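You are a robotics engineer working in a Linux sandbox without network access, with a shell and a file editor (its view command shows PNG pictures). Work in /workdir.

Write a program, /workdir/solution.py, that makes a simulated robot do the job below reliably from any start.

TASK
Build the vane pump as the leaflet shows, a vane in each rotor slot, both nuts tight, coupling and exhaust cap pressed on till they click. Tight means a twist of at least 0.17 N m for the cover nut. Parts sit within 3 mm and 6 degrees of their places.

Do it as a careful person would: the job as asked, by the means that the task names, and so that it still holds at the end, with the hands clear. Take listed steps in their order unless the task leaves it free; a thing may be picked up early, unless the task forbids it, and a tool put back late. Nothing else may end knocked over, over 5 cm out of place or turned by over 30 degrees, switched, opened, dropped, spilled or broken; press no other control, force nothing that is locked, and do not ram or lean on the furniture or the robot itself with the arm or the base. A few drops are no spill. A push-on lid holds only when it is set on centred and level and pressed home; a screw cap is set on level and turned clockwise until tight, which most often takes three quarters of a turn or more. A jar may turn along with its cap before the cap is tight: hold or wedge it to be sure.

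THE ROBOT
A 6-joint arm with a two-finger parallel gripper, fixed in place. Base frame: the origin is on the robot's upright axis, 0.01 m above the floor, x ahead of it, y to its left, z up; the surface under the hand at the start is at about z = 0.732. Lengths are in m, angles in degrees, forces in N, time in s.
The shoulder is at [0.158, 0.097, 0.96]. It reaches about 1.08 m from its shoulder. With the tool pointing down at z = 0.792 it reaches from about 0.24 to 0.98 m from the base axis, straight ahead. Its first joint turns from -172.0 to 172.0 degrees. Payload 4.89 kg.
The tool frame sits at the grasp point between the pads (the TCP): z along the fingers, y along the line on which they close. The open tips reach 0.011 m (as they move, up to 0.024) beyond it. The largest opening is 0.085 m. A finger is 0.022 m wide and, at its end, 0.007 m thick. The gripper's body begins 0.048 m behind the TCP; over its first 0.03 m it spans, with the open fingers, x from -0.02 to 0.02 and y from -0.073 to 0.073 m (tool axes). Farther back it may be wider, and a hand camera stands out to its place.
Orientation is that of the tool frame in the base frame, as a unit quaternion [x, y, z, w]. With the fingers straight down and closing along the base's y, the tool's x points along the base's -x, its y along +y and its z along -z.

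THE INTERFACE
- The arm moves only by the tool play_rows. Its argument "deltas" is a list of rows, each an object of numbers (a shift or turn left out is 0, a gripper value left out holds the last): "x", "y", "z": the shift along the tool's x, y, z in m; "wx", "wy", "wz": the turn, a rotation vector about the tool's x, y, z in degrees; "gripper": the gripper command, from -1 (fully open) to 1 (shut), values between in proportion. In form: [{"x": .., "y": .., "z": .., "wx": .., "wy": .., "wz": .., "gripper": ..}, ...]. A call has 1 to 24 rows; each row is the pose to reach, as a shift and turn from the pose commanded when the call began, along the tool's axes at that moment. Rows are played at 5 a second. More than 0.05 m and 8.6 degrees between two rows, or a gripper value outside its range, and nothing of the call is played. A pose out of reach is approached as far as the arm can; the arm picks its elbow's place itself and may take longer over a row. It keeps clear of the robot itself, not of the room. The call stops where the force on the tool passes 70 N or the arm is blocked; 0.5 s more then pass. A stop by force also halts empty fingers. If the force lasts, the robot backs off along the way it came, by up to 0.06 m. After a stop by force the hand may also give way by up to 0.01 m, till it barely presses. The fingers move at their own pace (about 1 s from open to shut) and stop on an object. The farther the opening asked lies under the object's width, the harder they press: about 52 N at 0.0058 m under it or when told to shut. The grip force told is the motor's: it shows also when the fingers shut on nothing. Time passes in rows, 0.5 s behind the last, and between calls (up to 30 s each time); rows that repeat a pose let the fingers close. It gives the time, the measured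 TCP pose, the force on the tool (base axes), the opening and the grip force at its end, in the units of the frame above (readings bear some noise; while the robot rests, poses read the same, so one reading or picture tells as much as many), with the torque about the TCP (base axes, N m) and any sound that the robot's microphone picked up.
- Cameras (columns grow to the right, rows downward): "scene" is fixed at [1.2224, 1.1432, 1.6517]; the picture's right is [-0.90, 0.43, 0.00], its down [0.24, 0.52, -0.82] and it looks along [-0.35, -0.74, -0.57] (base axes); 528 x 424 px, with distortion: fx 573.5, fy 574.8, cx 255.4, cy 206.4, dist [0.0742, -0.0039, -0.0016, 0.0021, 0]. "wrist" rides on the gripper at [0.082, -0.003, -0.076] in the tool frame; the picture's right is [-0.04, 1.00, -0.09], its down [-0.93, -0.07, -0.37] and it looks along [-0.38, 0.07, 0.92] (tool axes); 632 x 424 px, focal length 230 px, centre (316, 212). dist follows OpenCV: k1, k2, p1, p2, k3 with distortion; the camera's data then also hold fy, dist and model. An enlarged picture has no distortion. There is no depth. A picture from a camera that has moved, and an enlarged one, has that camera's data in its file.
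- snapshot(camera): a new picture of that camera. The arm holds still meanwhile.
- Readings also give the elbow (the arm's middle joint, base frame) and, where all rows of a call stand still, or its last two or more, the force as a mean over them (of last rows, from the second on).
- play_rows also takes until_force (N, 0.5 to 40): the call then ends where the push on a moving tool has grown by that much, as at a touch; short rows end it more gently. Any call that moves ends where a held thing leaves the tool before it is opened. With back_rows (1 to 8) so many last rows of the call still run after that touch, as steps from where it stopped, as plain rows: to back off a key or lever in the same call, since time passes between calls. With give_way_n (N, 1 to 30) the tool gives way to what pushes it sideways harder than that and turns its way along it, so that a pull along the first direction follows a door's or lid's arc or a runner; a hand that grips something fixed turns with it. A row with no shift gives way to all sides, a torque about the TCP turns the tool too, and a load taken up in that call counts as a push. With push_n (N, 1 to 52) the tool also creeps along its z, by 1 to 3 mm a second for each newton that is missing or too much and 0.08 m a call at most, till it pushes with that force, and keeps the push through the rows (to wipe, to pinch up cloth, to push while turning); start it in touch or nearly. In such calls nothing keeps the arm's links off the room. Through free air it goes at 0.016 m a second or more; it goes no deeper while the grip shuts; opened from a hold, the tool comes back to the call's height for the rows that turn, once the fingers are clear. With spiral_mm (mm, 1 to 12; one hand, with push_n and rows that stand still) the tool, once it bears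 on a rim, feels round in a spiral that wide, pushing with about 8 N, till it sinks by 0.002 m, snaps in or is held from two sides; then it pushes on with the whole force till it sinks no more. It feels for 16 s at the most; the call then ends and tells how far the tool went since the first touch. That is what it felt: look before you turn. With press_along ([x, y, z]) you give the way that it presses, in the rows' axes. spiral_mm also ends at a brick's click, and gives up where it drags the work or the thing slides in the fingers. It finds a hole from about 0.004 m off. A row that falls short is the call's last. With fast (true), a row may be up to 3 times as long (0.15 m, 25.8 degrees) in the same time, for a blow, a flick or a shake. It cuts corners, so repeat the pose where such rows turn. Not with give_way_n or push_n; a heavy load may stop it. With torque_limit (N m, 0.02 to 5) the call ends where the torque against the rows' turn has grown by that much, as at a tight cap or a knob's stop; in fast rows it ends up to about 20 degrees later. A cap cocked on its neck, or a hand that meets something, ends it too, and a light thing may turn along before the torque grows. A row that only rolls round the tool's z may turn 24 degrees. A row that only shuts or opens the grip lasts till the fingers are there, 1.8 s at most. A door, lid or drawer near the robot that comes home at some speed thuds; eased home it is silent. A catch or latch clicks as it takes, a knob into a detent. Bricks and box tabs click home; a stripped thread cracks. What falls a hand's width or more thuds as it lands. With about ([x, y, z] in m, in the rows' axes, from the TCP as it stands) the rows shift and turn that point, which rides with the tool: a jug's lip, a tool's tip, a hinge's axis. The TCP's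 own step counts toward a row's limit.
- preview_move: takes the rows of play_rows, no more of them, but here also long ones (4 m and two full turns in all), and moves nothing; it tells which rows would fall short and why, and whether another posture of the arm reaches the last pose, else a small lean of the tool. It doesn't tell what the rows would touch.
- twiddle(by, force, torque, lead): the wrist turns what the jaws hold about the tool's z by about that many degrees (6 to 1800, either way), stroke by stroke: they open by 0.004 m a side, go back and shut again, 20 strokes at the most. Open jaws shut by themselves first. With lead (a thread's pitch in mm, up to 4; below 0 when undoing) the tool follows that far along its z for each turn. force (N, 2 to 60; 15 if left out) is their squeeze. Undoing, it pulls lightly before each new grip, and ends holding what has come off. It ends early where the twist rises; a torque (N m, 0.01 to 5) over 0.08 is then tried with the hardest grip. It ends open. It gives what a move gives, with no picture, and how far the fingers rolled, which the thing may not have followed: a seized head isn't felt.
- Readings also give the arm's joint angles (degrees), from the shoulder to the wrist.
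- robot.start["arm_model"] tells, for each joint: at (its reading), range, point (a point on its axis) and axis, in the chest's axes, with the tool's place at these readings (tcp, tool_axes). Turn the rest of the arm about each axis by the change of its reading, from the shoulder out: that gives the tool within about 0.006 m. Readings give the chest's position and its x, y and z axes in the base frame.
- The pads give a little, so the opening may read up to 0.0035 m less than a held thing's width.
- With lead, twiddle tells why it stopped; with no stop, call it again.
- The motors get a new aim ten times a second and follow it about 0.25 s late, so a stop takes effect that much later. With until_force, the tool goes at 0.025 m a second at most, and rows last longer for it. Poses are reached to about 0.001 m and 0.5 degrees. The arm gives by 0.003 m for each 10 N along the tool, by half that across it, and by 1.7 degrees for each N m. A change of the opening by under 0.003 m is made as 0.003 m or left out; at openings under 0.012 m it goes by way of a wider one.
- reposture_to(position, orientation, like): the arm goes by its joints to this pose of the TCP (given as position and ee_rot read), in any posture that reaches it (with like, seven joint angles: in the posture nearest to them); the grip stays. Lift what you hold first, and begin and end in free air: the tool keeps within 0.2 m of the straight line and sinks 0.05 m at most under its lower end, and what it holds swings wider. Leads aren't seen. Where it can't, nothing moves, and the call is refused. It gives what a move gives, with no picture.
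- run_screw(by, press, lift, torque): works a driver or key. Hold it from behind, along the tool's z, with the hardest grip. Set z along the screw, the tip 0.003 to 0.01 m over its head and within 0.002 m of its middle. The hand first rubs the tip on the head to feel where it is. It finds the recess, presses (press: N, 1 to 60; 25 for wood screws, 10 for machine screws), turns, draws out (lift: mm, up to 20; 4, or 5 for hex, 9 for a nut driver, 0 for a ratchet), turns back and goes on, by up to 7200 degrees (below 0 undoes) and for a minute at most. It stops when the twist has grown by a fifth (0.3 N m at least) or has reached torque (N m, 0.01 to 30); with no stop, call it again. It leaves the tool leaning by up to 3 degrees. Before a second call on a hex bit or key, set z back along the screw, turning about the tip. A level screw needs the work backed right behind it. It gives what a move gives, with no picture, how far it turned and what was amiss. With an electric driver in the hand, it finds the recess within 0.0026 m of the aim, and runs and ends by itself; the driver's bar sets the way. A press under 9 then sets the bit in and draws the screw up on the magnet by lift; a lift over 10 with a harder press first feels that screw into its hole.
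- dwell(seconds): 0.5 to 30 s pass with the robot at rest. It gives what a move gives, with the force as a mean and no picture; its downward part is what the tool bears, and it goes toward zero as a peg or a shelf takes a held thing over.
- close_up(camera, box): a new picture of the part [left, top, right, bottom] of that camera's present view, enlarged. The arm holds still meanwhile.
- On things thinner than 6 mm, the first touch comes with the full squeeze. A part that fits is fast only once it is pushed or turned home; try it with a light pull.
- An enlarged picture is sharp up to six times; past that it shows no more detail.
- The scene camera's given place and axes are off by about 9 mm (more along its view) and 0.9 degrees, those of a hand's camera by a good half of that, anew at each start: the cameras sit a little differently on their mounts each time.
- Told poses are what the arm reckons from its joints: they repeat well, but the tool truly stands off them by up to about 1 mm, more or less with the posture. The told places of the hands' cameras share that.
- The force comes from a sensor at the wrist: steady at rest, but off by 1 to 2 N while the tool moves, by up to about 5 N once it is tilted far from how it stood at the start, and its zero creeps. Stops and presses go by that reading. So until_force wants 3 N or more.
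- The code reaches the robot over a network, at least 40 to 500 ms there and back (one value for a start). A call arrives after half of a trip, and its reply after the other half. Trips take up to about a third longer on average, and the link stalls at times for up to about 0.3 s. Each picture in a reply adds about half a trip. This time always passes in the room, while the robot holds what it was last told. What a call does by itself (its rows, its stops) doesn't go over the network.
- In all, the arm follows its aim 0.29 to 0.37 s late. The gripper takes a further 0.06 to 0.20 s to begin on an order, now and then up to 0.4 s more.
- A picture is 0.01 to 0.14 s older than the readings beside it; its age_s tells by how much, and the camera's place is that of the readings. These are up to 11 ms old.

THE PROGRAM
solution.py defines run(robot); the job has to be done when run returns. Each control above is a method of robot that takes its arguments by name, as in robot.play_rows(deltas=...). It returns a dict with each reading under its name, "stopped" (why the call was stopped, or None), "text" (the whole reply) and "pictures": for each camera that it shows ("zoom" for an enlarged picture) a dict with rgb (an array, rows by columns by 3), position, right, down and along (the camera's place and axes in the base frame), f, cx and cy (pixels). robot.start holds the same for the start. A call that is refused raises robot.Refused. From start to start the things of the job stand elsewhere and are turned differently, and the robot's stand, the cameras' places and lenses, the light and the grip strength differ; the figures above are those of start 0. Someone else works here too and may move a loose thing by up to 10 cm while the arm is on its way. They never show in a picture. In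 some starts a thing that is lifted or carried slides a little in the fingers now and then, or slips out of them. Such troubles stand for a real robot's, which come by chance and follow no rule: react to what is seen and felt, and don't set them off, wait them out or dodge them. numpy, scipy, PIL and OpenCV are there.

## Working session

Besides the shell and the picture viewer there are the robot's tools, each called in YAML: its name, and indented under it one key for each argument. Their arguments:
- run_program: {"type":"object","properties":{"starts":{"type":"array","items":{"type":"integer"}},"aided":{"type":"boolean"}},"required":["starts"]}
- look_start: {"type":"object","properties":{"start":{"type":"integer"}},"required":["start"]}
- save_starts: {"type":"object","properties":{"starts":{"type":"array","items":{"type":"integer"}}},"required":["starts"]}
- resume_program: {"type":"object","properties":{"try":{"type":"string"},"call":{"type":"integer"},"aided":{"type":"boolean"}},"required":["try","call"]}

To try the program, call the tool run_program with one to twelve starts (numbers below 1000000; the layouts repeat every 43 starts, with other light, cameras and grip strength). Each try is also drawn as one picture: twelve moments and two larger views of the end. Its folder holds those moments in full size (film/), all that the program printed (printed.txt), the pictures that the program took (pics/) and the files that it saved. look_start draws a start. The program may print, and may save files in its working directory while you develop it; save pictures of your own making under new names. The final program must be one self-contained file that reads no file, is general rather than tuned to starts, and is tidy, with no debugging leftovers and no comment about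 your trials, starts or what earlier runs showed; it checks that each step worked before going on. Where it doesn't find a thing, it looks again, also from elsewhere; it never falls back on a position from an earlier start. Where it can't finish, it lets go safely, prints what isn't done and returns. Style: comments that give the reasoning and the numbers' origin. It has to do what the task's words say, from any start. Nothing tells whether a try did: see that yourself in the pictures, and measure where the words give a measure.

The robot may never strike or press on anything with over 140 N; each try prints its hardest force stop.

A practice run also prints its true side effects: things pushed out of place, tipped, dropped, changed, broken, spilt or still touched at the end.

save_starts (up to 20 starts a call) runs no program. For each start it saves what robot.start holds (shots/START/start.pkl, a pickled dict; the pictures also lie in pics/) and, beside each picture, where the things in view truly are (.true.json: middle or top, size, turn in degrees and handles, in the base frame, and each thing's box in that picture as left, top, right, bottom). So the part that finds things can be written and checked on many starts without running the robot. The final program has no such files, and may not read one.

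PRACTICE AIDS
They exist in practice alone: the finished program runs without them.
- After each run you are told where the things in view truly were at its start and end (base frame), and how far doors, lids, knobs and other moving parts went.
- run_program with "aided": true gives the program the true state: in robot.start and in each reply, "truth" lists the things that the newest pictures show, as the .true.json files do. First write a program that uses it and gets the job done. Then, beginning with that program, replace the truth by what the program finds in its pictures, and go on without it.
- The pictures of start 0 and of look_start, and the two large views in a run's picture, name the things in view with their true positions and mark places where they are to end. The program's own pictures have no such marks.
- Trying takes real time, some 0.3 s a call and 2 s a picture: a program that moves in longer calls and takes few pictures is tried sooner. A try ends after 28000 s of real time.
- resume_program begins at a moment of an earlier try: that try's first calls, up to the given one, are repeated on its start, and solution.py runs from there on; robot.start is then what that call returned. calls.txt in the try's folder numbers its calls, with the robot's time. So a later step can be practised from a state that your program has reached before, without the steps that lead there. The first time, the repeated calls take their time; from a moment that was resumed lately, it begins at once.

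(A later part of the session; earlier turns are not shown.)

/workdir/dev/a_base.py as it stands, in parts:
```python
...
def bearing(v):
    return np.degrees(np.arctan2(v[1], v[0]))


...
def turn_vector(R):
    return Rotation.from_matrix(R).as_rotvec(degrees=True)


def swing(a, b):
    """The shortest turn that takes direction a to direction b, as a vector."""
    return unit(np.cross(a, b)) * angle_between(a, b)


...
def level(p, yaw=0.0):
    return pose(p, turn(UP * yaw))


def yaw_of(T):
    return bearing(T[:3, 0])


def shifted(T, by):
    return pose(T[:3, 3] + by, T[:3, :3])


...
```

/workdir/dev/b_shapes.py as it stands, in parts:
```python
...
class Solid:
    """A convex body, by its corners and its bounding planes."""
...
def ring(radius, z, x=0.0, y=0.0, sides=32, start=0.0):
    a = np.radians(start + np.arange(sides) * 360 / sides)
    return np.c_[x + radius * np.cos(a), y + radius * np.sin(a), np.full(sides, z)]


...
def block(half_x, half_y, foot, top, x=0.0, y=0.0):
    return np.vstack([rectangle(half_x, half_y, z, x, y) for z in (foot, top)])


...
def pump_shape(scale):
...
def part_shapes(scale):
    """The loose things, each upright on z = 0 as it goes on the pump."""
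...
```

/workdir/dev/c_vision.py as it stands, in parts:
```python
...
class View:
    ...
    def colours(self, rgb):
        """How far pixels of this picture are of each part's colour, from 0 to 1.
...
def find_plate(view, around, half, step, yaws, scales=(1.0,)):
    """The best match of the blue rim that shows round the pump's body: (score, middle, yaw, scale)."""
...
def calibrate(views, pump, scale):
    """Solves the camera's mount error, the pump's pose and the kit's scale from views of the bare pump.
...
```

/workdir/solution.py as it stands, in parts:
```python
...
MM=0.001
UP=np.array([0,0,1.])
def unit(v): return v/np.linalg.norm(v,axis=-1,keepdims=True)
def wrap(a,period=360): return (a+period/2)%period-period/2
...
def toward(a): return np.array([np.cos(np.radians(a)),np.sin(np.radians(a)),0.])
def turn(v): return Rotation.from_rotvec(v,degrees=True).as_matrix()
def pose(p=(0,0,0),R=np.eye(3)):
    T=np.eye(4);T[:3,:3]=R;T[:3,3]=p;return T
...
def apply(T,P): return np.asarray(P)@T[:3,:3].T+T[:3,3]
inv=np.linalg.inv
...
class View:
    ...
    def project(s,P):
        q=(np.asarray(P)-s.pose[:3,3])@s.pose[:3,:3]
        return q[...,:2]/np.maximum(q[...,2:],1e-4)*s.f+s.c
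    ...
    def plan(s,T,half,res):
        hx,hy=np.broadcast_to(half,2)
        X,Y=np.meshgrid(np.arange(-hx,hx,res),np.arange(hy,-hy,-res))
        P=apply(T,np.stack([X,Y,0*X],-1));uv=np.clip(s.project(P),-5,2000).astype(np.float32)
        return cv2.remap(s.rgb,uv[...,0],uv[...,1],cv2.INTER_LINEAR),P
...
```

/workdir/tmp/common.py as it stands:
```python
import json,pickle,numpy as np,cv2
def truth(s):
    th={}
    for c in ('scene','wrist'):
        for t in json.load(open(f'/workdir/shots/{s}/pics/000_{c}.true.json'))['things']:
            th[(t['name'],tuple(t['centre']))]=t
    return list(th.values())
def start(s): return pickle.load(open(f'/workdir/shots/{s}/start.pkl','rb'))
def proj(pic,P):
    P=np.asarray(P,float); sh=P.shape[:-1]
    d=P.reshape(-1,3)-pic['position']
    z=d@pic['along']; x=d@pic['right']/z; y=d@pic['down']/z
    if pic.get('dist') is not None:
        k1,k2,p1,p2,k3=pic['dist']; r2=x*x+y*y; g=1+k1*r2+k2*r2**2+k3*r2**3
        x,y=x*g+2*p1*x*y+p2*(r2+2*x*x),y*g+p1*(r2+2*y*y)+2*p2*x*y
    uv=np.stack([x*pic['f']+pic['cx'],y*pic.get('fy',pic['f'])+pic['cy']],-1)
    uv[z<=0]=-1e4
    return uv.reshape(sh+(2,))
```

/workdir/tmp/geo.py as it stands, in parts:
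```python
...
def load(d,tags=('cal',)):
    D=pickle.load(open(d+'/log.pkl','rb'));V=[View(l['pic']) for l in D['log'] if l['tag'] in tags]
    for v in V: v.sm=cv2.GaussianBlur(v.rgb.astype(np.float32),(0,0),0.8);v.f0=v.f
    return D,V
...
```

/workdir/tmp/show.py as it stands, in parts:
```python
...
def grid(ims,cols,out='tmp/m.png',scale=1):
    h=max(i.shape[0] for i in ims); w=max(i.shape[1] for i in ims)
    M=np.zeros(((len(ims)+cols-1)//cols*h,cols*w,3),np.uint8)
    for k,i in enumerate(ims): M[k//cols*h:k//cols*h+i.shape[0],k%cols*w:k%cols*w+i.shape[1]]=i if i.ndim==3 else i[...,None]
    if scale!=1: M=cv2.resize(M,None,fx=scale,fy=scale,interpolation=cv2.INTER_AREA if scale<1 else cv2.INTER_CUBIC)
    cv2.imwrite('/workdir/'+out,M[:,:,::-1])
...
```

```bash
cd /workdir && cat tmp/lib.py tmp/show.py tmp/mont.py tmp/t_loc.py; ls runs
```

```text
import sys,glob,pickle,time; sys.path[:0]=['/workdir/tmp']
exec(''.join(open(f).read() for f in sorted(glob.glob('/workdir/dev/[a-f]_*.py'))))
from show import grid
def draw(view,items,im=None,r=1):
    im=np.clip(view.image,0,255).astype(np.uint8).copy() if im is None else im
    for P,c in items:
        for p in view.project(P):
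            if r: cv2.circle(im,tuple(np.clip(np.round(p),-9999,9999).astype(int).tolist()),r,c,-1)
            elif 0<=p[0]<im.shape[1]-1 and 0<=p[1]<im.shape[0]-1: im[int(round(p[1])),int(round(p[0]))]=c
    return im
def truths(D):
    th={(t['name'],tuple(t['centre'])):t for l in D['log'] for t in l['truth']}
    names={'slotted rotor':'rotor','iron stator':'stator','pump cover':'cover','pump vane':'vane','inlet strainer':'strainer','cover nut':'nut','drive coupling':'coupling','exhaust cap':'cap','vane holder':'holder','leaflet':'leaflet'}
    return [dict(t,kind=names[t['name']]) for t in th.values() if t['name'] in names]
import sys; sys.path.insert(0,'tmp')
from common import *
def grid(ims,cols,out='tmp/m.png',scale=1):
    h=max(i.shape[0] for i in ims); w=max(i.shape[1] for i in ims)
    M=np.zeros(((len(ims)+cols-1)//cols*h,cols*w,3),np.uint8)
    for k,i in enumerate(ims): M[k//cols*h:k//cols*h+i.shape[0],k%cols*w:k%cols*w+i.shape[1]]=i if i.ndim==3 else i[...,None]
    if scale!=1: M=cv2.resize(M,None,fx=scale,fy=scale,interpolation=cv2.INTER_AREA if scale<1 else cv2.INTER_CUBIC)
    cv2.imwrite('/workdir/'+out,M[:,:,::-1])
if __name__=='__main__':
    ims=[]
    for d in sys.argv[4:]:
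        L=pickle.load(open(d+'/log.pkl','rb'))['log']
        for t in sys.argv[3].split(','):
            t,k=t.split(':'); c=[l for l in L if l['tag']==t]
            ims.append(c[int(k)]['pic']['rgb'])
    grid(ims,int(sys.argv[1]),scale=float(sys.argv[2]))
import sys, cv2, numpy as np
def mont(files, out, cols=3, scale=1.0):
    ims=[cv2.imread(f) for f in files]
    h=max(i.shape[0] for i in ims); w=max(i.shape[1] for i in ims)
    rows=(len(ims)+cols-1)//cols
    M=np.zeros((rows*h,cols*w,3),np.uint8)
    for k,i in enumerate(ims):
        M[k//cols*h:k//cols*h+i.shape[0],k%cols*w:k%cols*w+i.shape[1]]=i
        cv2.putText(M,files[k][-28:],(k%cols*w+3,k//cols*h+14),0,0.45,(0,255,255),1)
    if scale!=1: M=cv2.resize(M,None,fx=scale,fy=scale,interpolation=cv2.INTER_AREA if scale<1 else cv2.INTER_CUBIC)
    cv2.imwrite(out,M)
if __name__=="__main__":
    mont(sys.argv[4:],sys.argv[1],int(sys.argv[2]),float(sys.argv[3]))
from lib import *
YAWS=dict(rotor=range(0,90,6),stator=range(0,180,5),cover=range(0,360,5),vane=range(0,180,10),holder=range(0,180,4))
res={}
rng=np.random.default_rng(0)
for d in sorted(glob.glob('runs/00[56]_*')):
    D=pickle.load(open(d+'/log.pkl','rb'));E,B,s=pickle.load(open(d+'/cal.pkl','rb'));S=part_shapes(s)
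    th=truths(D);o=[]
    SV=[View.of(l['pic'],E) for l in D['log'] if l['tag']=='survey']
    for side,v in((-1,SV[0]),(1,SV[2])):
        so=find_leaflet(v,B,side)
        t=[t for t in th if t['kind']=='leaflet' and apply(inv(B),t['centre'])[0]*side>0][0]
        F=level(t['centre'],yaw_of(B)+wrap(t['yaw']-yaw_of(B),180))
        if so is None: o.append(None);continue
        c=apply(inv(F),so.corners[[0,3]])[:,:2]-np.array([[-1,-1],[1,-1]])*t['size'][:2]/2
        o.append((c/MM).round().ravel().astype(int).tolist())
    print(d,o)
    V=[View.of(l['pic'],E) for l in D['log'] if l['tag']=='surveyz']
    for t in th:
        if t['kind'] in('leaflet','vane'): continue
        c=np.array(t['centre'])
        vs=[v for v in V if v.sees(c+ring(0.03,0)).all()]
        if not vs: continue
        v=min(vs,key=lambda v:norm((v.eye-c)[:2]))
        for k in S:
            if k=='vane' or (k!=t['kind'] and (k in YAWS)!=(t['kind'] in YAWS)): continue
            t0=time.time()
            xy=c[:2]+rng.uniform(-.01,.01,2)
            q,T=locate(v,S[k],[S[k].resting(turn(UP*a),xy,B[2,3]) for a in YAWS.get(k,[0])],0.02,pump_shape(s).at(B))
            per=dict(rotor=90,stator=180,cover=360,holder=180).get(k,1e-3)
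            res.setdefault((k,k==t['kind']),[]).append((q,norm(T[:2,3]-c[:2])/MM,abs(wrap(yaw_of(T)-t['yaw'],per)),time.time()-t0))
for k in S:
    if (k,True) in res:
        a=np.array(res[k,True]);print(k,len(a),'q',np.sort(a[:,0])[:4].round(2),np.median(a[:,0]).round(2),'err',a[:,1:].max(0).round(2),'false',np.array(res[k,False])[:,0].max().round(2))
002_start2
004_start2
005_start0
005_start2
005_start39
006_start1
006_start11
006_start12
006_start14
006_start18
006_start20
006_start23
006_start28
006_start29
006_start30
006_start34
006_start9
007_start20
008_start20
```

```bash
cd /workdir && cat dev/x_data.py; python tmp/show.py 3 0.8 survey:0,survey:1,survey:2,leaf:0,vanes:0,shaft:0 runs/006_start1
```

```text
def run(robot):
    a=Arm(robot)
    B,yaw=first_find(a,robot)
    z=[t for t in a.last['truth'] if t['name'] in('iron stator','pump cover','slotted rotor')][0]['foot_top_z'][0]
    B[2,3]=z
    front=yaw-90
    for x in (-0.3,0,0.3):
        a.cam_at(apply(B,[x,-0.12,0.44]),tool_axes(front))
        a.snap('survey')
        for dx in (-0.12,0.12):
            a.zoom(apply(B,[[x+dx-0.15,-0.22,0],[x+dx+0.15,0.2,0]]),'surveyz')
        for t in a.log[-3]['truth']:
            c=apply(inv(B),t['centre'])
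            if abs(np.clip(c[0],-0.3,0.3)-x)<0.15 and t['name'].split()[-1] in 'rotor stator cover strainer nut coupling cap holder'.split():
                a.zoom(ball(t['centre'],max(t['size'])*0.6),t['name'].split()[-1])
        a.cam_at(apply(B,[x,-0.15,0.44]),tool_axes(front,30*B[:3,0]))
        a.snap('leaf')
    plate=apply(B,[[sx*0.086,sy*0.078,h] for sx in(-1,1) for sy in(-1,1) for h in (0,0.015)]+[[0,-0.02,0.105]])
    for dh,h,lean in ((0,0.24,(0,0)),(-80,0.24,(0,0)),(-80,0.135,(0,0)),(0,0.135,(0,0)),(80,0.135,(0,0)),(80,0.24,(0,0)),(0,0.17,(-20,0)),(0,0.17,(0,20)),(0,0.17,(0,-20)),(0,0.17,(20,0))):
        R=tool_axes(front+dh,B[:3,:2]@lean)
        T=pose(apply(B,[0,-0.03,0.08])-R[:,2]*(h-0.08),R)
        while ik(T)[0]>0.80: T[:2,3]*=0.99
        a.go(T)
        a.zoom(plate,'cal')
        if h<0.14: a.zoom(np.r_[ball(apply(B,[0,-0.02,0.04]),0.015),ball(apply(B,[0,-0.02,0.1]),0.012)],'shaft')
    a.cam_at(apply(B,[0,-0.02,0.22]),tool_axes(front))
    a.zoom(ball(apply(B,[0,-0.02,0.07]),0.015),'shafttop')
    a.zoom(plate,'cal')
    th=[t for l in a.log for t in l['truth'] if t['name']=='pump vane']
    if th:
        c=np.mean([t['centre'] for t in th],0)
        T=a.T.copy();T[2,3]=1.08;a.go(T)
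        a.cam_at(np.r_[c[:2],1.15],tool_axes(front)); a.zoom(ball(c,0.08),'vanes')
    pickle.dump(dict(log=a.log,B=B,X=a.X),open('log.pkl','wb'))
```

View /workdir/tmp/m.png

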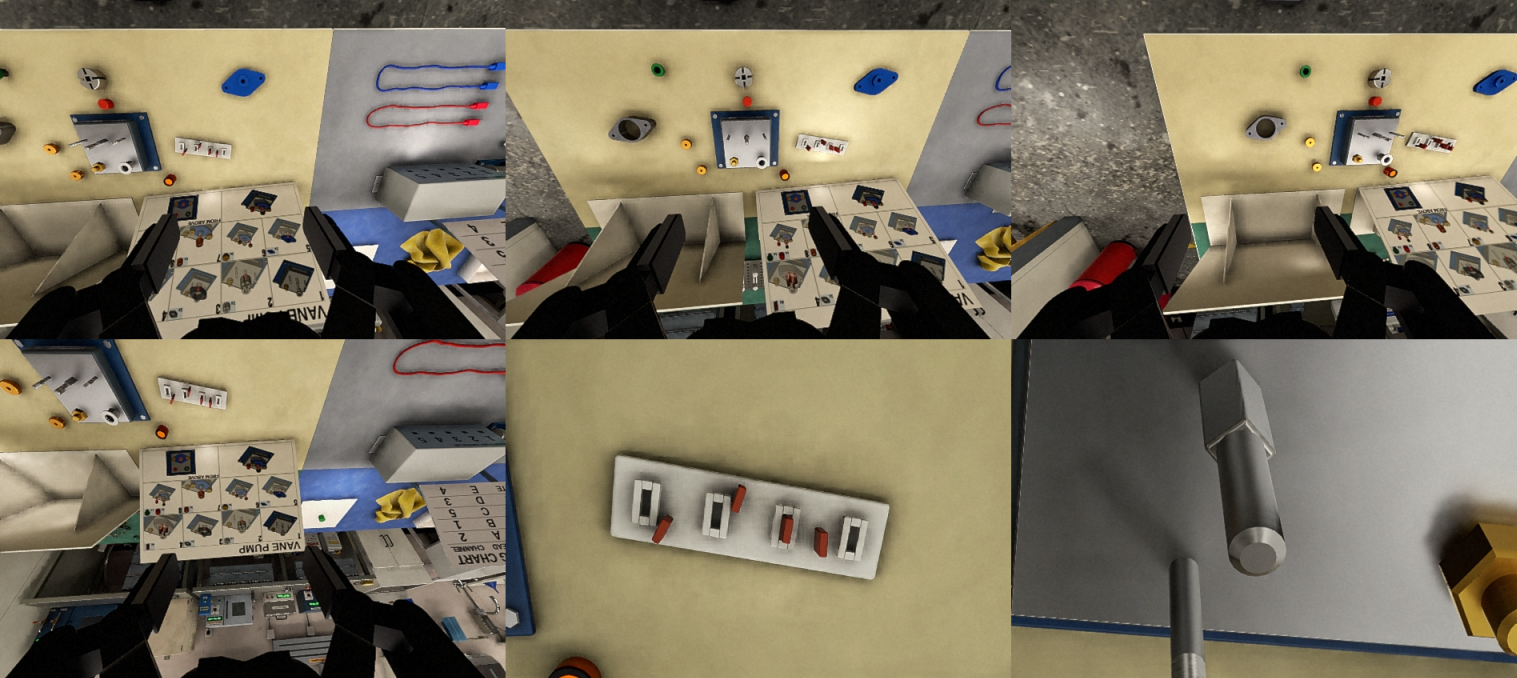

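```bash
cd /workdir && cat > dev/d_arm.py <<'EOF'
# --------------------------------------------------------------------- arm

SHOULDER = np.array([0.06, 0.0, 0.96])      # where the first two axes meet; links as in arm_model
UPPER_ARM, FOREARM = 0.425, 0.392
FULL_OPENING = 0.085


def tool_axes(heading, lean=(0, 0, 0)):
    """Fingers down with the camera's side toward the heading, then leaned by a turn vector."""
    return turn(lean) @ turn(UP * heading) @ np.diag([1.0, -1.0, -1.0])


def heading_and_lean(T):
    lean = swing(-UP, T[:3, 2])
    return bearing(turn(-lean) @ T[:3, 0]), lean


class Posture:
    """The arm's elbow-up inverse kinematics for a tool pose."""

    def __init__(self, T):
        wrist = T[:3, 3] - 0.242 * T[:3, 2] - SHOULDER
        self.pan = bearing(wrist) - np.degrees(np.arcsin(min(1.0, 0.1333 / norm(wrist[:2]))))
        left = toward(self.pan + 90)
        outward = unit(np.cross(T[:3, 2], left))
        end = wrist - 0.0997 * outward - 0.1333 * left
        self.roll = bearing([-outward @ T[:3, 0], outward @ T[:3, 1]])
        self.stretch = norm(end)
        along = (self.stretch ** 2 + UPPER_ARM ** 2 - FOREARM ** 2) / (2 * self.stretch)
        elbow = unit(end) * along + np.cross(unit(end), left) * np.sqrt(max(UPPER_ARM ** 2 - along ** 2, 0))
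        self.joints = SHOULDER + np.array([wrist, end + 0.1333 * left, end, elbow])
        # A little short of the straight arm and of the last joint's stops at 175 degrees.
        self.possible = 0.25 < self.stretch < UPPER_ARM + FOREARM - 0.012 and abs(self.roll) < 168


def tip_reach(opening):
    """How far the fingertips lie beyond the TCP: they swing on 57 mm links, from 11 to 24 mm."""
    return np.sqrt(0.057 ** 2 - (opening / 2 - 0.006) ** 2) - 0.0327


def finger_blocks(opening):
    """The corners of both fingers' end, shank and link, in the tool frame."""
    tip = tip_reach(opening) / MM
    return [block(half_width, thick / 2, tip - upper, tip - lower, 0, side * (opening / MM + thick) / 2) * MM
            for half_width, thick, lower, upper in ((11, 7, 0, 38), (7.5, 12.5, 6, 38), (14, 30, 38, 62))
            for side in (-1, 1)]


class Arm:
    """The robot's controls, with the latest readings."""

    def __init__(self, robot):
        self.robot = robot
        self.note(robot.start)
        self.lens = View.of(robot.start["pictures"]["wrist"])
        self.mount, self.mount_error = inv(self.pose) @ self.lens.told, np.eye(4)

    def note(self, reply):
        self.reply = reply
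        self.pose = pose(reply["position"], Rotation.from_quat(reply["ee_rot"]).as_matrix())
        self.force, self.opening = np.array(reply["contact_force"]), reply["grip_width"]
        return reply

    def play(self, poses, opening=None, **options):
        """Rows count from the measured pose, which also takes out the arm's standing error."""
        rows = []
        for T in poses:
            step = inv(self.pose) @ T
            rows.append(dict(zip(("x", "y", "z", "wx", "wy", "wz"), np.r_[step[:3, 3], turn_vector(step[:3, :3])].tolist())))
            if opening is not None:
                rows[-1]["gripper"] = float(np.clip(1 - 2 * opening / FULL_OPENING, -1, 1))
        return self.note(self.robot.play_rows(deltas=rows, **options))

    def line(self, start, goal, step=0.04):
        """Row poses along a straight line, turning the way round that the last joint's range allows."""
        (heading, lean), (last_heading, last_lean) = heading_and_lean(start), heading_and_lean(goal)
        a, b = Posture(start), Posture(goal)
        by_joints = (b.pan - a.pan) - (b.roll - a.roll)
        spin = by_joints + wrap(last_heading - heading - by_joints)
        way = goal[:3, 3] - start[:3, 3]
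        rows = int(max(norm(way) / step, (abs(spin) + norm(last_lean - lean)) / 8)) + 1
        return [pose(start[:3, 3] + way * t, tool_axes(heading + spin * t, lean + (last_lean - lean) * t))
                for t in [*np.arange(1, rows) / rows, 1 - 0.3 / rows, 1, 1]]

    def move(self, goal, opening=None, step=0.04, **options):
        poses = self.line(self.pose, goal, step)
        for first in range(0, len(poses), 24):
            reply = self.play(poses[first:first + 24], opening, **options)
            if reply["stopped"]:
                break
        return reply

    def camera(self, T):
        return View(T @ self.mount @ self.mount_error, self.lens.f, self.lens.centre, self.lens.size)

    def snapshot(self):
        self.truth = (r := self.robot.snapshot(camera="wrist")).get("truth")
        return View.of(r["pictures"]["wrist"], self.mount_error)

    def close_up(self, points):
        """The largest enlargement, up to the sharp six times, that shows these points."""
        size = self.lens.size
        uv = np.clip(self.camera(self.pose).project(points), 0, size)
        half = np.clip((np.ptp(uv, axis=0) / size).max(), 1 / 6, 1) * size / 2
        middle = np.clip((uv.min(0) + uv.max(0)) / 2, half, size - half)
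        box = np.round(np.r_[middle - half, middle + half]).astype(int).tolist()
        return View.of(self.robot.close_up(camera="wrist", box=box)["pictures"]["zoom"], self.mount_error)


EOF
cat > dev/x_util.py <<'EOF'

import pickle
LOG=[]
NAMES={'slotted rotor':'rotor','iron stator':'stator','pump cover':'cover','pump vane':'vane','inlet strainer':'strainer','cover nut':'nut','drive coupling':'coupling','exhaust cap':'cap','vane holder':'holder','leaflet':'leaflet'}
class Spy:
    """records all calls"""
    def __init__(s,robot):
        s.r=robot;s.start=robot.start;s.Refused=robot.Refused;s.tag=''
    def __getattr__(s,name):
        f=getattr(s.r,name)
        def call(**kw):
            r=f(**kw);LOG.append(dict(call=name,kw=kw,reply=r,tag=s.tag));return r
        return call
def say(a,tag):
    r=a.reply
    p=apply(inv(a.B),a.pose[:3,3])/MM
    print(tag,'n',len(LOG),'p',p.round(2),'F',a.force.round(1),'w',round(a.opening/MM,1),r['grip_force'],'|',r['stopped'],'|',[l for l in r['text'].split('\n') if l.split(':')[0] not in('time','position','ee_rot','contact_force','moment','grip_width','grip_force','joint angles','elbow','chest position','chest axes')])
def quick_cal(a,robot):
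    sc=robot.start['pictures']['scene']
    aim=sc['position']+sc['along']*(0.75-sc['position'][2])/sc['along'][2]
    b=bearing(aim)
    T=a.pose.copy();T[2,3]=1.14;a.move(T)
    a.move(pose(toward(b)*0.6+UP*1.14,tool_axes(b+180,-15*toward(b+90))))
    sc,c,yaw,_=find_plate(a.snapshot(),aim,0.5,0.004,range(0,180,6))
    R=tool_axes(bearing(c)+180);T=pose(np.r_[c[:2],1.17]-R@a.mount[:3,3],R)
    while Posture(T).stretch>0.8: T[:2,3]*=0.99
    a.move(T)
    v=a.close_up(c+ring(0.13,0))
    sc,c,yaw,s=find_plate(v,c,0.14,0.001,[yaw+d+q for d in np.arange(-7.5,8,1.5) for q in (0,90)],(0.95,0.975,1,1.025,1.05))
    yaw=max((yaw,yaw+180),key=lambda y:v.colours(v.plan(level(c,y)@pose([0.035,0.036,0.045]),0.008,0.001)[0])['brass'].mean())
    B=level(c,yaw);B[2,3]=0.742;front=yaw-90;views=[]
    plate=apply(B,np.r_[block(86,78,0,15),[[0,-20,105]]]*MM)
    for dh,h,lean in ((0,0.24,(0,0)),(-80,0.24,(0,0)),(-80,0.135,(0,0)),(0,0.135,(0,0)),(80,0.135,(0,0)),(80,0.24,(0,0)),(0,0.17,(-20,0)),(0,0.17,(0,20)),(0,0.17,(0,-20)),(0,0.17,(20,0))):
        R=tool_axes(front+dh,B[:3,:2]@lean)
        T=pose(apply(B,[0,-0.03,0.08])-R[:,2]*(h-0.08),R)
        while Posture(T).stretch>0.80: T[:2,3]*=0.99
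        a.move(T);views.append(a.close_up(plate))
    E,B,s,share=calibrate(views,B,1.0)
    print('cal',B[:3,3],yaw_of(B),s,share)
    a.mount_error=E;a.B=B
    return B,s
EOF
cat > dev/x_t1.py <<'EOF'
def run(robot):
    robot=Spy(robot)
    a=Arm(robot)
    B,s=quick_cal(a,robot);front=yaw_of(B)-90
    a.move(pose(apply(B,[0,-0.05,0.4]),tool_axes(front)));a.snapshot()
    th=[dict(t,kind=NAMES[t['name']]) for t in a.truth if t['name'] in NAMES]
    for t in th: print(t['kind'],(apply(inv(B),t['centre'])/MM).round(),round(wrap(t['yaw']-yaw_of(B))))
    pickle.dump((a.mount,a.mount_error,B,s,th,robot.start),open('state.pkl','wb'))
    print('resume at',len(LOG))
    for w in (0.085,0.06,0.04,0.02,0.0):
        T=pose(apply(B,[-0.12,-0.15,0.035]),tool_axes(front))
        a.move(T,w);say(a,'above')
        a.move(T,w);say(a,'above')
        a.play([shifted(T,-UP*0.0015*k) for k in range(1,21)],until_force=3);say(a,'touch')
        a.note(robot.dwell(seconds=0.5));say(a,'dwell')
        a.play([shifted(a.pose,-UP*0.001)]*3);say(a,'1 more')
        a.play([shifted(a.pose,-UP*0.002)]*3);say(a,'2 more')
    a.move(T)
    print(a.reply['text'],a.reply.keys())
    pickle.dump(LOG,open('log.pkl','wb'))
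EOF
cat dev/[a-f]_*.py dev/x_util.py dev/x_t1.py > solution.py
```

```text
(no output)
```

run_program:
  starts: [1]
  aided: true

```text
start 1: the program ran to its end; ended at 91 s after 58 calls; force stops 0; side effects: none; picture: runs/009_start1/film.png
truly, at the start (base frame, m): slotted rotor middle [0.627, 0.064, 0.757], turned 91.0 degrees; iron stator middle [0.712, -0.209, 0.757], turned 101.0 degrees; pump cover middle [0.661, 0.376, 0.752], turned 99.0 degrees; pump vane middle [0.816, 0.29, 0.765], turned 83.0 degrees; pump vane middle [0.807, 0.273, 0.765], turned 75.0 degrees; pump vane middle [0.791, 0.251, 0.765], turned 63.0 degrees; pump vane middle [0.802, 0.212, 0.765], turned 52.0 degrees; inlet strainer middle [0.599, -0.111, 0.755], turned -175.0 degrees; cover nut middle [0.761, -0.096, 0.753], turned 174.0 degrees; cover nut middle [0.834, -0.075, 0.753], turned -33.0 degrees; drive coupling middle [0.879, 0.149, 0.755], turned 94.0 degrees; exhaust cap middle [0.676, 0.066, 0.754], turned -153.0 degrees
truly, at the end (base frame, m): slotted rotor middle [0.627, 0.064, 0.757], turned 91.0 degrees; iron stator middle [0.712, -0.209, 0.757], turned 101.0 degrees; pump cover middle [0.661, 0.376, 0.752], turned 99.0 degrees; pump vane middle [0.816, 0.29, 0.765], turned 83.0 degrees; pump vane middle [0.807, 0.273, 0.765], turned 75.0 degrees; pump vane middle [0.791, 0.251, 0.765], turned 63.0 degrees; pump vane middle [0.802, 0.212, 0.765], turned 52.0 degrees; cover nut middle [0.761, -0.096, 0.753], turned 174.0 degrees; cover nut middle [0.834, -0.075, 0.753], turned -33.0 degrees; drive coupling middle [0.879, 0.149, 0.755], turned 94.0 degrees; exhaust cap middle [0.676, 0.066, 0.754], turned -153.0 degrees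; vane holder middle [0.803, 0.256, 0.752], turned -105.0 degrees; leaflet middle [1.031, 0.279, 0.882], turned -91.0 degrees
a turn about the tool's z of: [160.0, -180.0]", "stopped in row 10: the force on the tool changed by as much as was asked; the commanded pose now lies on the row's line, as far along as the tool got"]
dwell n 49 p [-119.91 -149.25   24.26] F [0.3 0.1 0.3] w 20.3 0.1 | None | ['mean force: [0.55, 0.14, 0.56]']
1 more n 50 p [-119.91 -149.25   24.26] F [0.  0.3 2.9] w 20.3 0.0 | None | ['mean force: [-0.04, 0.12, 2.92]', "joints allow a turn about the tool's z of: [160.0, -180.0]"]
2 more n 51 p [-119.91 -149.25   24.26] F [-1.3  0.1  7.9] w 20.3 0.0 | None | ['mean force: [-1.31, 0.0, 7.51]', "joints allow a turn about the tool's z of: [160.0, -180.0]"]
above n 52 p [-120.13 -150.56   32.26] F [ 0.1  0.2 -0.1] w 0.0 45.7 | None | ["joints allow a turn about the tool's z of: [160.0, -180.0]"]
above n 53 p [-120.22 -150.67   34.56] F [ 0.3  0.3 -0.1] w 0.0 45.3 | None | ["joints allow a turn about the tool's z of: [160.0, -180.0]"]
touch n 54 p [-120.11 -149.26   24.16] F [0.1 0.6 1. ] w 0.0 46.3 | stopped in row 10: the force on the tool changed by as much as was asked; the commanded pose now lies on the row's line, as far along as the tool got | ["joints allow a turn about the tool's z of: [160.0, -180.0]", "stopped in row 10: the force on the tool changed by as much as was asked; the commanded pose now lies on the row's line, as far along as the tool got"]
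dwell n 55 p [-120.11 -149.26   24.16] F [0.2 0.2 0.7] w 0.0 45.5 | None | ['mean force: [0.07, 0.33, 0.65]']
1 more n 56 p [-120.11 -149.26   24.16] F [-0.4  0.3  3.1] w 0.0 45.8 | None | ['mean force: [-0.42, 0.31, 3.03]', "joints allow a turn about the tool's z of: [160.0, -180.0]"]
2 more n 57 p [-120.11 -149.26   24.16] F [-1.8  0.1  7.9] w 0.0 45.5 | None | ['mean force: [-1.75, 0.17, 7.6]', "joints allow a turn about the tool's z of: [160.0, -180.0]"]
time: 91.0
position: [0.6288, 0.1834, 0.7743]
ee_rot: [0.032, 0.999, 0.0, 0.0]
contact_force: [0.2, 0.5, -0.4]
moment: [-0.08, 0.02, 0.0]
grip_width: 0.0
grip_force: 45.6
joint angles: [4.9, 32.9, 0.0, 107.2, 140.1, 90.0, 8.6]
elbow: [0.2889, 0.0271, 1.317]
joints allow a turn about the tool's z of: [160.0, -180.0]
chest position: [0.0002, 0.0, 0.9599]
chest axes: [[1.0, 0.0, 0.0], [0.0, 1.0, 0.0], [0.0, 0.0, 1.0]] dict_keys(['stopped', 'text', 'time', 'position', 'ee_rot', 'contact_force', 'moment', 'grip_width', 'grip_force', 'joint angles', 'elbow', "joints allow a turn about the tool's z of", 'chest position', 'chest axes', 'truth', 'pictures'])
```

```bash
cd /workdir && cut -c1-95 runs/009_start1/printed.txt | head -45; python -c "
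import pickle
L=pickle.load(open('runs/009_start1/log.pkl','rb'))
r=L[-1]['reply'];print(r['position'],r['ee_rot'],r['joint angles'],r['moment'],r['grip_width'])
print(L[-3]['reply'].keys())"
```

```text
cal [0.77072457 0.05454628 0.74273548] -93.64383520337496 1.0213469946907505 0.7825059101654847
rotor [  -0. -144.   14.] -175
stator [267. -42.  14.] -165
cover [-314. -130.    9.] -167
vane [-238.   30.   22.] 177
vane [-220.   22.   22.] 169
vane [-197.    8.   22.] 157
vane [-159.   21.   22.] 146
strainer [ 176. -161.   12.] -81
nut [151.  -0.  10.] -92
nut [125.  71.  10.] 61
coupling [-101.  102.   12.] -172
cap [ -5. -95.  11.] -59
holder [-203.   19.    9.] -11
resume at 27
above n 28 p [-118.67 -151.37   34.66] F [0.4 0.3 0.1] w 85.3 0.1 | None | ["joints allow a tur
above n 29 p [-119.9  -149.45   35.06] F [ 0.1  0.2 -0.2] w 85.3 0.1 | None | ["joints allow a 
touch n 30 p [-119.79 -149.54   11.16] F [0.1 0.8 0.5] w 85.3 0.4 | stopped in row 18: the forc
dwell n 31 p [-119.79 -149.54   11.16] F [0.4 0.3 0.4] w 85.3 0.0 | None | ['mean force: [0.07,
1 more n 32 p [-119.79 -149.54   11.06] F [-0.1  0.5  3. ] w 85.3 0.2 | None | ['mean force: [-
2 more n 33 p [-119.79 -149.54   11.06] F [-1.7  0.7  7.8] w 85.6 0.5 | None | ['mean force: [-
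above n 34 p [-120.54 -150.39   32.26] F [-0.1  0.2 -0.3] w 60.0 0.1 | None | ["joints allow a 
above n 35 p [-119.78 -149.74   34.56] F [ 0.1 -0.2  0.1] w 60.3 0.1 | None | ["joints allow a 
touch n 36 p [-119.88 -149.75   19.26] F [0.6 0.3 0.9] w 60.0 0.1 | stopped in row 13: the forc
dwell n 37 p [-119.87 -149.85   19.26] F [0.1 0.5 0.2] w 60.3 0.1 | None | ['mean force: [0.34,
1 more n 38 p [-119.87 -149.85   19.26] F [-0.4  0.5  2.8] w 60.3 0.2 | None | ['mean force: [-
2 more n 39 p [-119.97 -149.85   19.16] F [-1.4  0.4  7.6] w 60.3 1.0 | None | ['mean force: [-
above n 40 p [-119.77 -149.84   31.86] F [ 0.1  0.5 -0.2] w 40.3 0.0 | None | ["joints allow a 
above n 41 p [-120.15 -150.16   34.56] F [ 0.4 -0.1 -0.3] w 40.3 0.0 | None | ["joints allow a 
touch n 42 p [-120.15 -150.16   22.86] F [0.2 0.1 0.5] w 40.3 0.1 | stopped in row 11: the forc
dwell n 43 p [-120.15 -150.16   22.86] F [0.1 0.5 0. ] w 40.3 0.1 | None | ['mean force: [0.16,
1 more n 44 p [-120.15 -150.26   22.76] F [-0.4  0.5  2.6] w 40.3 0.0 | None | ['mean force: [-
2 more n 45 p [-120.25 -150.27   22.76] F [-2.  -0.2  7.5] w 40.3 0.6 | None | ['mean force: [-
above n 46 p [-119.58 -149.73   31.86] F [ 0.1  0.3 -0.3] w 20.3 0.1 | None | ["joints allow a 
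above n 47 p [-120.13 -150.46   34.86] F [ 0.3  0.6 -0.1] w 20.3 0.1 | None | ["joints allow a 
touch n 48 p [-119.91 -149.25   24.26] F [0.6 0.3 0.7] w 20.3 0.0 | stopped in row 10: the forc
dwell n 49 p [-119.91 -149.25   24.26] F [0.3 0.1 0.3] w 20.3 0.1 | None | ['mean force: [0.55,
1 more n 50 p [-119.91 -149.25   24.26] F [0.  0.3 2.9] w 20.3 0.0 | None | ['mean force: [-0.0
2 more n 51 p [-119.91 -149.25   24.26] F [-1.3  0.1  7.9] w 20.3 0.0 | None | ['mean force: [-
above n 52 p [-120.13 -150.56   32.26] F [ 0.1  0.2 -0.1] w 0.0 45.7 | None | ["joints allow a 
above n 53 p [-120.22 -150.67   34.56] F [ 0.3  0.3 -0.1] w 0.0 45.3 | None | ["joints allow a 
touch n 54 p [-120.11 -149.26   24.16] F [0.1 0.6 1. ] w 0.0 46.3 | stopped in row 10: the forc
dwell n 55 p [-120.11 -149.26   24.16] F [0.2 0.2 0.7] w 0.0 45.5 | None | ['mean force: [0.07,
1 more n 56 p [-120.11 -149.26   24.16] F [-0.4  0.3  3.1] w 0.0 45.8 | None | ['mean force: [-
2 more n 57 p [-120.11 -149.26   24.16] F [-1.8  0.1  7.9] w 0.0 45.5 | None | ['mean force: [-
[0.6288, 0.1834, 0.7743] [0.032, 0.999, 0.0, 0.0] [4.9, 32.9, 0.0, 107.2, 140.1, 90.0, 8.6] [-0.08, 0.02, 0.0] 0.0
dict_keys(['stopped', 'text', 'time', 'position', 'ee_rot', 'contact_force', 'mean force', 'moment', 'grip_width', 'grip_force', 'joint angles', 'elbow', "joints allow a turn about the tool's z of", 'chest position', 'chest axes', 'truth', 'pictures'])
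```

```bash
cd /workdir && python - <<'EOF'
import re
s=open('dev/x_util.py').read()
s=s.replace("""'|',r['stopped'],'|',[l for l in r['text'].split('\\n') if l.split(':')[0] not in('time',""","""'M',r['moment'],'|',(r['stopped'] or '')[:60],'|',[l[:260] for l in r['text'].split('\\n') if l!=r['stopped'] and l.split(':')[0] not in('mean force',"joints allow a turn about the tool's z of",'time',""")
open('dev/x_util.py','w').write(s)
EOF
cat > dev/x_t2.py <<'EOF'
class X:
    def __init__(s,robot,state):
        s.r=Spy(robot)
        mount,E,s.B,s.s,s.th,start=pickle.load(open(state,'rb'))
        s.r.start=start;s.a=a=Arm(s.r);a.mount_error=E;a.B=s.B;a.note(s.r.dwell(seconds=0.5))
        s.S=part_shapes(s.s);s.P=pump_shape(s.s);s.front=yaw_of(s.B)-90;s.z=s.B[2,3]
    def up(s):
        T=s.a.pose.copy();T[2,3]=s.z+0.17;s.a.move(T)
    def over(s,T,w=None):
        s.up();U=T.copy();U[2,3]=s.z+0.17;s.a.move(U,w)
    def true(s,kind):
        o=[]
        for t in LOG[-1]['reply']['truth']:
            if NAMES.get(t['name'])==kind: o.append(((apply(inv(s.B),t['centre'])/MM/s.s).round(1).tolist(),round(wrap(t['yaw']-yaw_of(s.B))),t['tilt']))
        print('  true',kind,o)
    def pick(s,kind,i,rel,width,depth,dx=0,margin=0.012):
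        a=s.a;S=s.S[kind];t=[t for t in s.th if t['kind']==kind][i]
        P=level([*t['centre'][:2],s.z+(HOLDER_FLOOR*MM*s.s if kind=='vane' else 0)],t['yaw']+90*(kind=='vane'))
        def grasp(P):
            h=rel(yaw_of(P))
            return pose(P[:3,3]+UP*(S.height-depth+tip_reach(width))+toward(h)*dx,tool_axes(h))
        s.over(grasp(P),width+margin);a.move(shifted(grasp(P),UP*0.04))
        s.r.tag='pre_'+kind;v=a.close_up(apply(P,S.corners*1.3))
        P2,sh=fit([v],S,P,(2,2,0,0,0,3),1.5*MM,[Solid(c).at(a.pose) for c in finger_blocks(a.opening)])
        print(kind,'fit',((P2-P)[:3,3]/MM).round(2),round(yaw_of(P2)-yaw_of(P),1),round(sh,2));P=P2
        G=grasp(P);a.move(shifted(G,UP*(depth+0.004)));a.move(G,step=0.004,until_force=5)
        print('  at grasp',(apply(inv(a.pose),G[:3,3])/MM).round(2),a.reply['stopped'])
        a.play([a.pose],0);say(a,'  shut');H=inv(a.pose)@P
        s.up();s.r.tag='held_'+kind;v=a.close_up(apply(a.pose@H,S.corners*1.3))
        P2,sh=fit([v],S,a.pose@H,(2,2,1,3,3,3),1.5*MM,[Solid(c).at(a.pose) for c in finger_blocks(a.opening)],a.pose[:3,:3])
        H2=inv(a.pose)@P2
        print('  inhand',((H2-H)[:3,3]/MM).round(2),(H2[:3,3]/MM).round(2),turn_vector(H2[:3,:3]@H[:3,:3].T).round(1),round(sh,2))
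        LOG[-1]['H']=H;LOG[-1]['T']=a.pose;LOG[-1]['w']=a.opening
        H[1,3]=H2[1,3]
        s.H=H;s.kind=kind
    def hover(s,xyz,yaws,entry):
        a=s.a
        Ts=[s.B@level(np.array(xyz)*MM*s.s,y)@inv(s.H) for y in yaws]
        s.T=T=min(Ts,key=lambda T:abs(wrap(yaw_of(T)-s.front)))
        s.over(T);e=(entry-xyz[2])*MM*s.s
        a.move(shifted(T,UP*(e+0.012)));a.move(shifted(T,UP*(e+0.007)));a.move(shifted(T,UP*(e+0.003)))
        s.err('  hover');s.r.tag='hover_'+s.kind;a.close_up(apply(s.B,s.P.corners*[.7,.7,1.2]))
    def err(s,tag):
        print(tag,'err',((s.a.pose-s.T)[:3,3]@s.B[:3,:3]/MM).round(2),end=' ');say(s.a,'')
    def down(s,f=8,extra=0.003):
        s.a.move(shifted(s.T,-UP*extra),step=0.004,until_force=f);s.err('  down')
    def release(s,m=0.008):
        a=s.a;a.play([a.pose],a.opening+m);s.err('  open');s.up();s.r.tag='done_'+s.kind;a.close_up(apply(s.B,s.P.corners*[.7,.7,1]));s.true(s.kind)
    def save(s): pickle.dump(LOG,open('log.pkl','wb'))
EOF
cat > dev/x_run.py <<'EOF'
def run(robot):
    x=X(robot,'/workdir/runs/009_start1/state.pkl');a=x.a;s=x.s
    x.pick('rotor',0,lambda y:x.front+wrap(y-x.front,90),0.0384*s,0.018)
    x.hover((0,SHAFT_Y,DECK),(45,135,225,315),SHAFT_TOP);x.down()
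    if a.pose[2,3]-x.T[2,3]>0.002: return x.save()
    x.release()
    x.pick('stator',0,lambda y:x.front+wrap(y-x.front,180),0.0558*s,0.018)
    x.hover((0,STUD_Y,DECK),(0,180),STUD_TOP);x.down()
    if a.pose[2,3]-x.T[2,3]>0.002: return x.save()
    x.release()
    x.save()
EOF
cat dev/[a-f]_*.py dev/x_util.py dev/x_t2.py dev/x_run.py > solution.py; tail -n +26 runs/009_start1/calls.txt | head -4 | cut -c1-200
```

```text
26 39.1 s play_rows
27 39.2 s snapshot
28 42.4 s play_rows
29 43.8 s play_rows
```

resume_program:
  try: "009_start1"
  call: 27
  aided: true

```text
start 1: the program ran to its end; ended at 103 s after 39 calls; force stops 0; side effects: none; picture: runs/010_start1/film.png
truly, at the start (base frame, m): slotted rotor middle [0.627, 0.064, 0.757], turned 91.0 degrees; iron stator middle [0.712, -0.209, 0.757], turned 101.0 degrees; pump cover middle [0.661, 0.376, 0.752], turned 99.0 degrees; pump vane middle [0.816, 0.29, 0.765], turned 83.0 degrees; pump vane middle [0.807, 0.273, 0.765], turned 75.0 degrees; pump vane middle [0.791, 0.251, 0.765], turned 63.0 degrees; pump vane middle [0.802, 0.212, 0.765], turned 52.0 degrees; inlet strainer middle [0.599, -0.111, 0.755], turned -175.0 degrees; cover nut middle [0.761, -0.096, 0.753], turned 174.0 degrees; cover nut middle [0.834, -0.075, 0.753], turned -33.0 degrees; drive coupling middle [0.879, 0.149, 0.755], turned 94.0 degrees; exhaust cap middle [0.676, 0.066, 0.754], turned -153.0 degrees
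truly, at the end (base frame, m): slotted rotor middle [0.751, 0.056, 0.798], turned 131.0 degrees; iron stator middle [0.747, 0.056, 0.799], turned 86.0 degrees; pump cover middle [0.661, 0.376, 0.752], turned 99.0 degrees; pump vane middle [0.816, 0.29, 0.765], turned 83.0 degrees; pump vane middle [0.807, 0.273, 0.765], turned 75.0 degrees; pump vane middle [0.791, 0.251, 0.765], turned 63.0 degrees; pump vane middle [0.802, 0.212, 0.765], turned 52.0 degrees; inlet strainer middle [0.599, -0.111, 0.755], turned -175.0 degrees; cover nut middle [0.761, -0.096, 0.753], turned 174.0 degrees; cover nut middle [0.834, -0.075, 0.753], turned -33.0 degrees; drive coupling middle [0.879, 0.149, 0.755], turned 94.0 degrees; exhaust cap middle [0.676, 0.066, 0.754], turned -153.0 degrees; vane holder middle [0.803, 0.256, 0.752], turned -105.0 degrees; leaflet middle [1.031, 0.279, 0.882], turned -91.0 degrees; leaflet middle [1.011, -0.203, 0.882], turned 86.0 degrees
rotor fit [-0.12 -0.13 -0.  ] 0.3 0.77
  at grasp [ 0.41  0.48 -0.17] None
  shut n 8 p [   0.18 -143.7    32.36] F [-0.7  0.6  0.7] w 38.9 54.5 M [-0.05, -0.05, 0.03] |  | []
  inhand [-0.03 -0.31 -0.07] [6.40e-01 1.00e-02 3.23e+01] [0.1 0.3 0. ] 0.81
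  hover err [ 0.19 -0.49 60.93]  n 15 p [-6.0000e-02 -2.0370e+01  1.3486e+02] F [-0.1  0.4 -1.9] w 38.9 54.4 M [-0.07, 0.0, 0.02] |  | []
  down err [ 0.05  0.1  -0.17]  n 17 p [ -0.2  -19.78  73.76] F [-1.5  0.5  2.6] w 38.9 54.5 M [-0.12, -0.01, 0.0] |  | []
  open err [ 0.14  0.21 -0.07]  n 18 p [ -0.1  -19.67  73.86] F [-0.3  0.1 -0.2] w 47.3 0.0 M [-0.02, -0.04, 0.02] |  | []
  true rotor [([-0.2, -19.4, 54.1], -135, 0)]
stator fit [-0.03  0.22  0.  ] 0.4 0.91
  at grasp [ 0.37  0.76 -0.69] None
  shut n 27 p [267.09 -42.54  29.26] F [-0.8  1.   1.8] w 57.1 54.5 M [-0.05, -0.11, 0.04] |  | []
  inhand [ 0.09 -0.5   0.07] [ 0.56  0.1  29.34] [ 0.1 -0.2 -0.1] 0.89
  hover err [ 0.29 -0.08 46.73]  n 34 p [  0.67 -23.93 117.56] F [ 0.2  0.3 -4.1] w 57.1 54.2 M [-0.05, 0.01, 0.03] |  | []
  down err [ 0.19 -0.09 -0.17]  n 36 p [  0.57 -23.94  70.66] F [-0.2  0.5  2.9] w 57.1 54.4 M [-0.08, 0.27, -0.01] |  | []
  open err [ 0.2  -0.19 -0.07]  n 37 p [  0.58 -24.04  70.76] F [ 0.1  0.7 -0.1] w 65.3 0.1 M [-0.1, 0.01, 0.02] |  | []
  true stator [([0.1, -23.3, 55.1], 180, 0)]
```

```bash
cd /workdir && cat > tmp/pics.py <<'EOF'
from lib import *
import fnmatch
# pics.py cols scale run pattern...
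L=pickle.load(open('runs/'+sys.argv[3]+'/log.pkl','rb'));ims=[]
for i,l in enumerate(L):
    if l['call'] in('close_up','snapshot') and any(fnmatch.fnmatch(l['tag'],p) or p==str(i) for p in sys.argv[4:]):
        im=list(l['reply']['pictures'].values())[0]['rgb'].copy();cv2.putText(im,f"{i} {l['tag']}",(4,18),0,0.6,(255,255,0),2);ims.append(im)
grid(ims,int(sys.argv[1]),scale=float(sys.argv[2]))
EOF
python tmp/pics.py 4 0.65 010_start1 '*'; tail -2 runs/010_start1/calls.txt
sed -i 's/^LOG=\[\]/LOG=[];np.set_printoptions(suppress=True)/' dev/x_util.py
cat > dev/x_run.py <<'EOF'
def run(robot):
    x=X(robot,'/workdir/runs/009_start1/state.pkl');a=x.a;s=x.s
    for i,ang in enumerate((-45,-135,45,135)):
        sg=1 if ang<0 else -1
        x.pick('vane',i,lambda y:x.front+wrap(y-x.front,180),0.0039*s,0.009,dx=sg*0.004,margin=0.008)
        c=toward(ang)*13.6
        x.hover((c[0],SHAFT_Y+c[1],DECK+9.5),(ang,ang+180),DECK+27.5);x.down(5,0)
        if a.pose[2,3]-x.T[2,3]>0.002: return x.save()
        x.release(0.004)
    x.pick('cover',0,lambda y:x.front+wrap(y-90-x.front,360),0.0248*s,0.007)
    x.hover((0,STUD_Y,DECK+27.5),(0,),SHAFT_TOP);x.down()
    if a.pose[2,3]-x.T[2,3]>0.002: return x.save()
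    x.release()
    x.save()
EOF
cat dev/[a-f]_*.py dev/x_util.py dev/x_t2.py dev/x_run.py > solution.py
```

```text
65 103.1 s play_rows
66 103.2 s close_up
```

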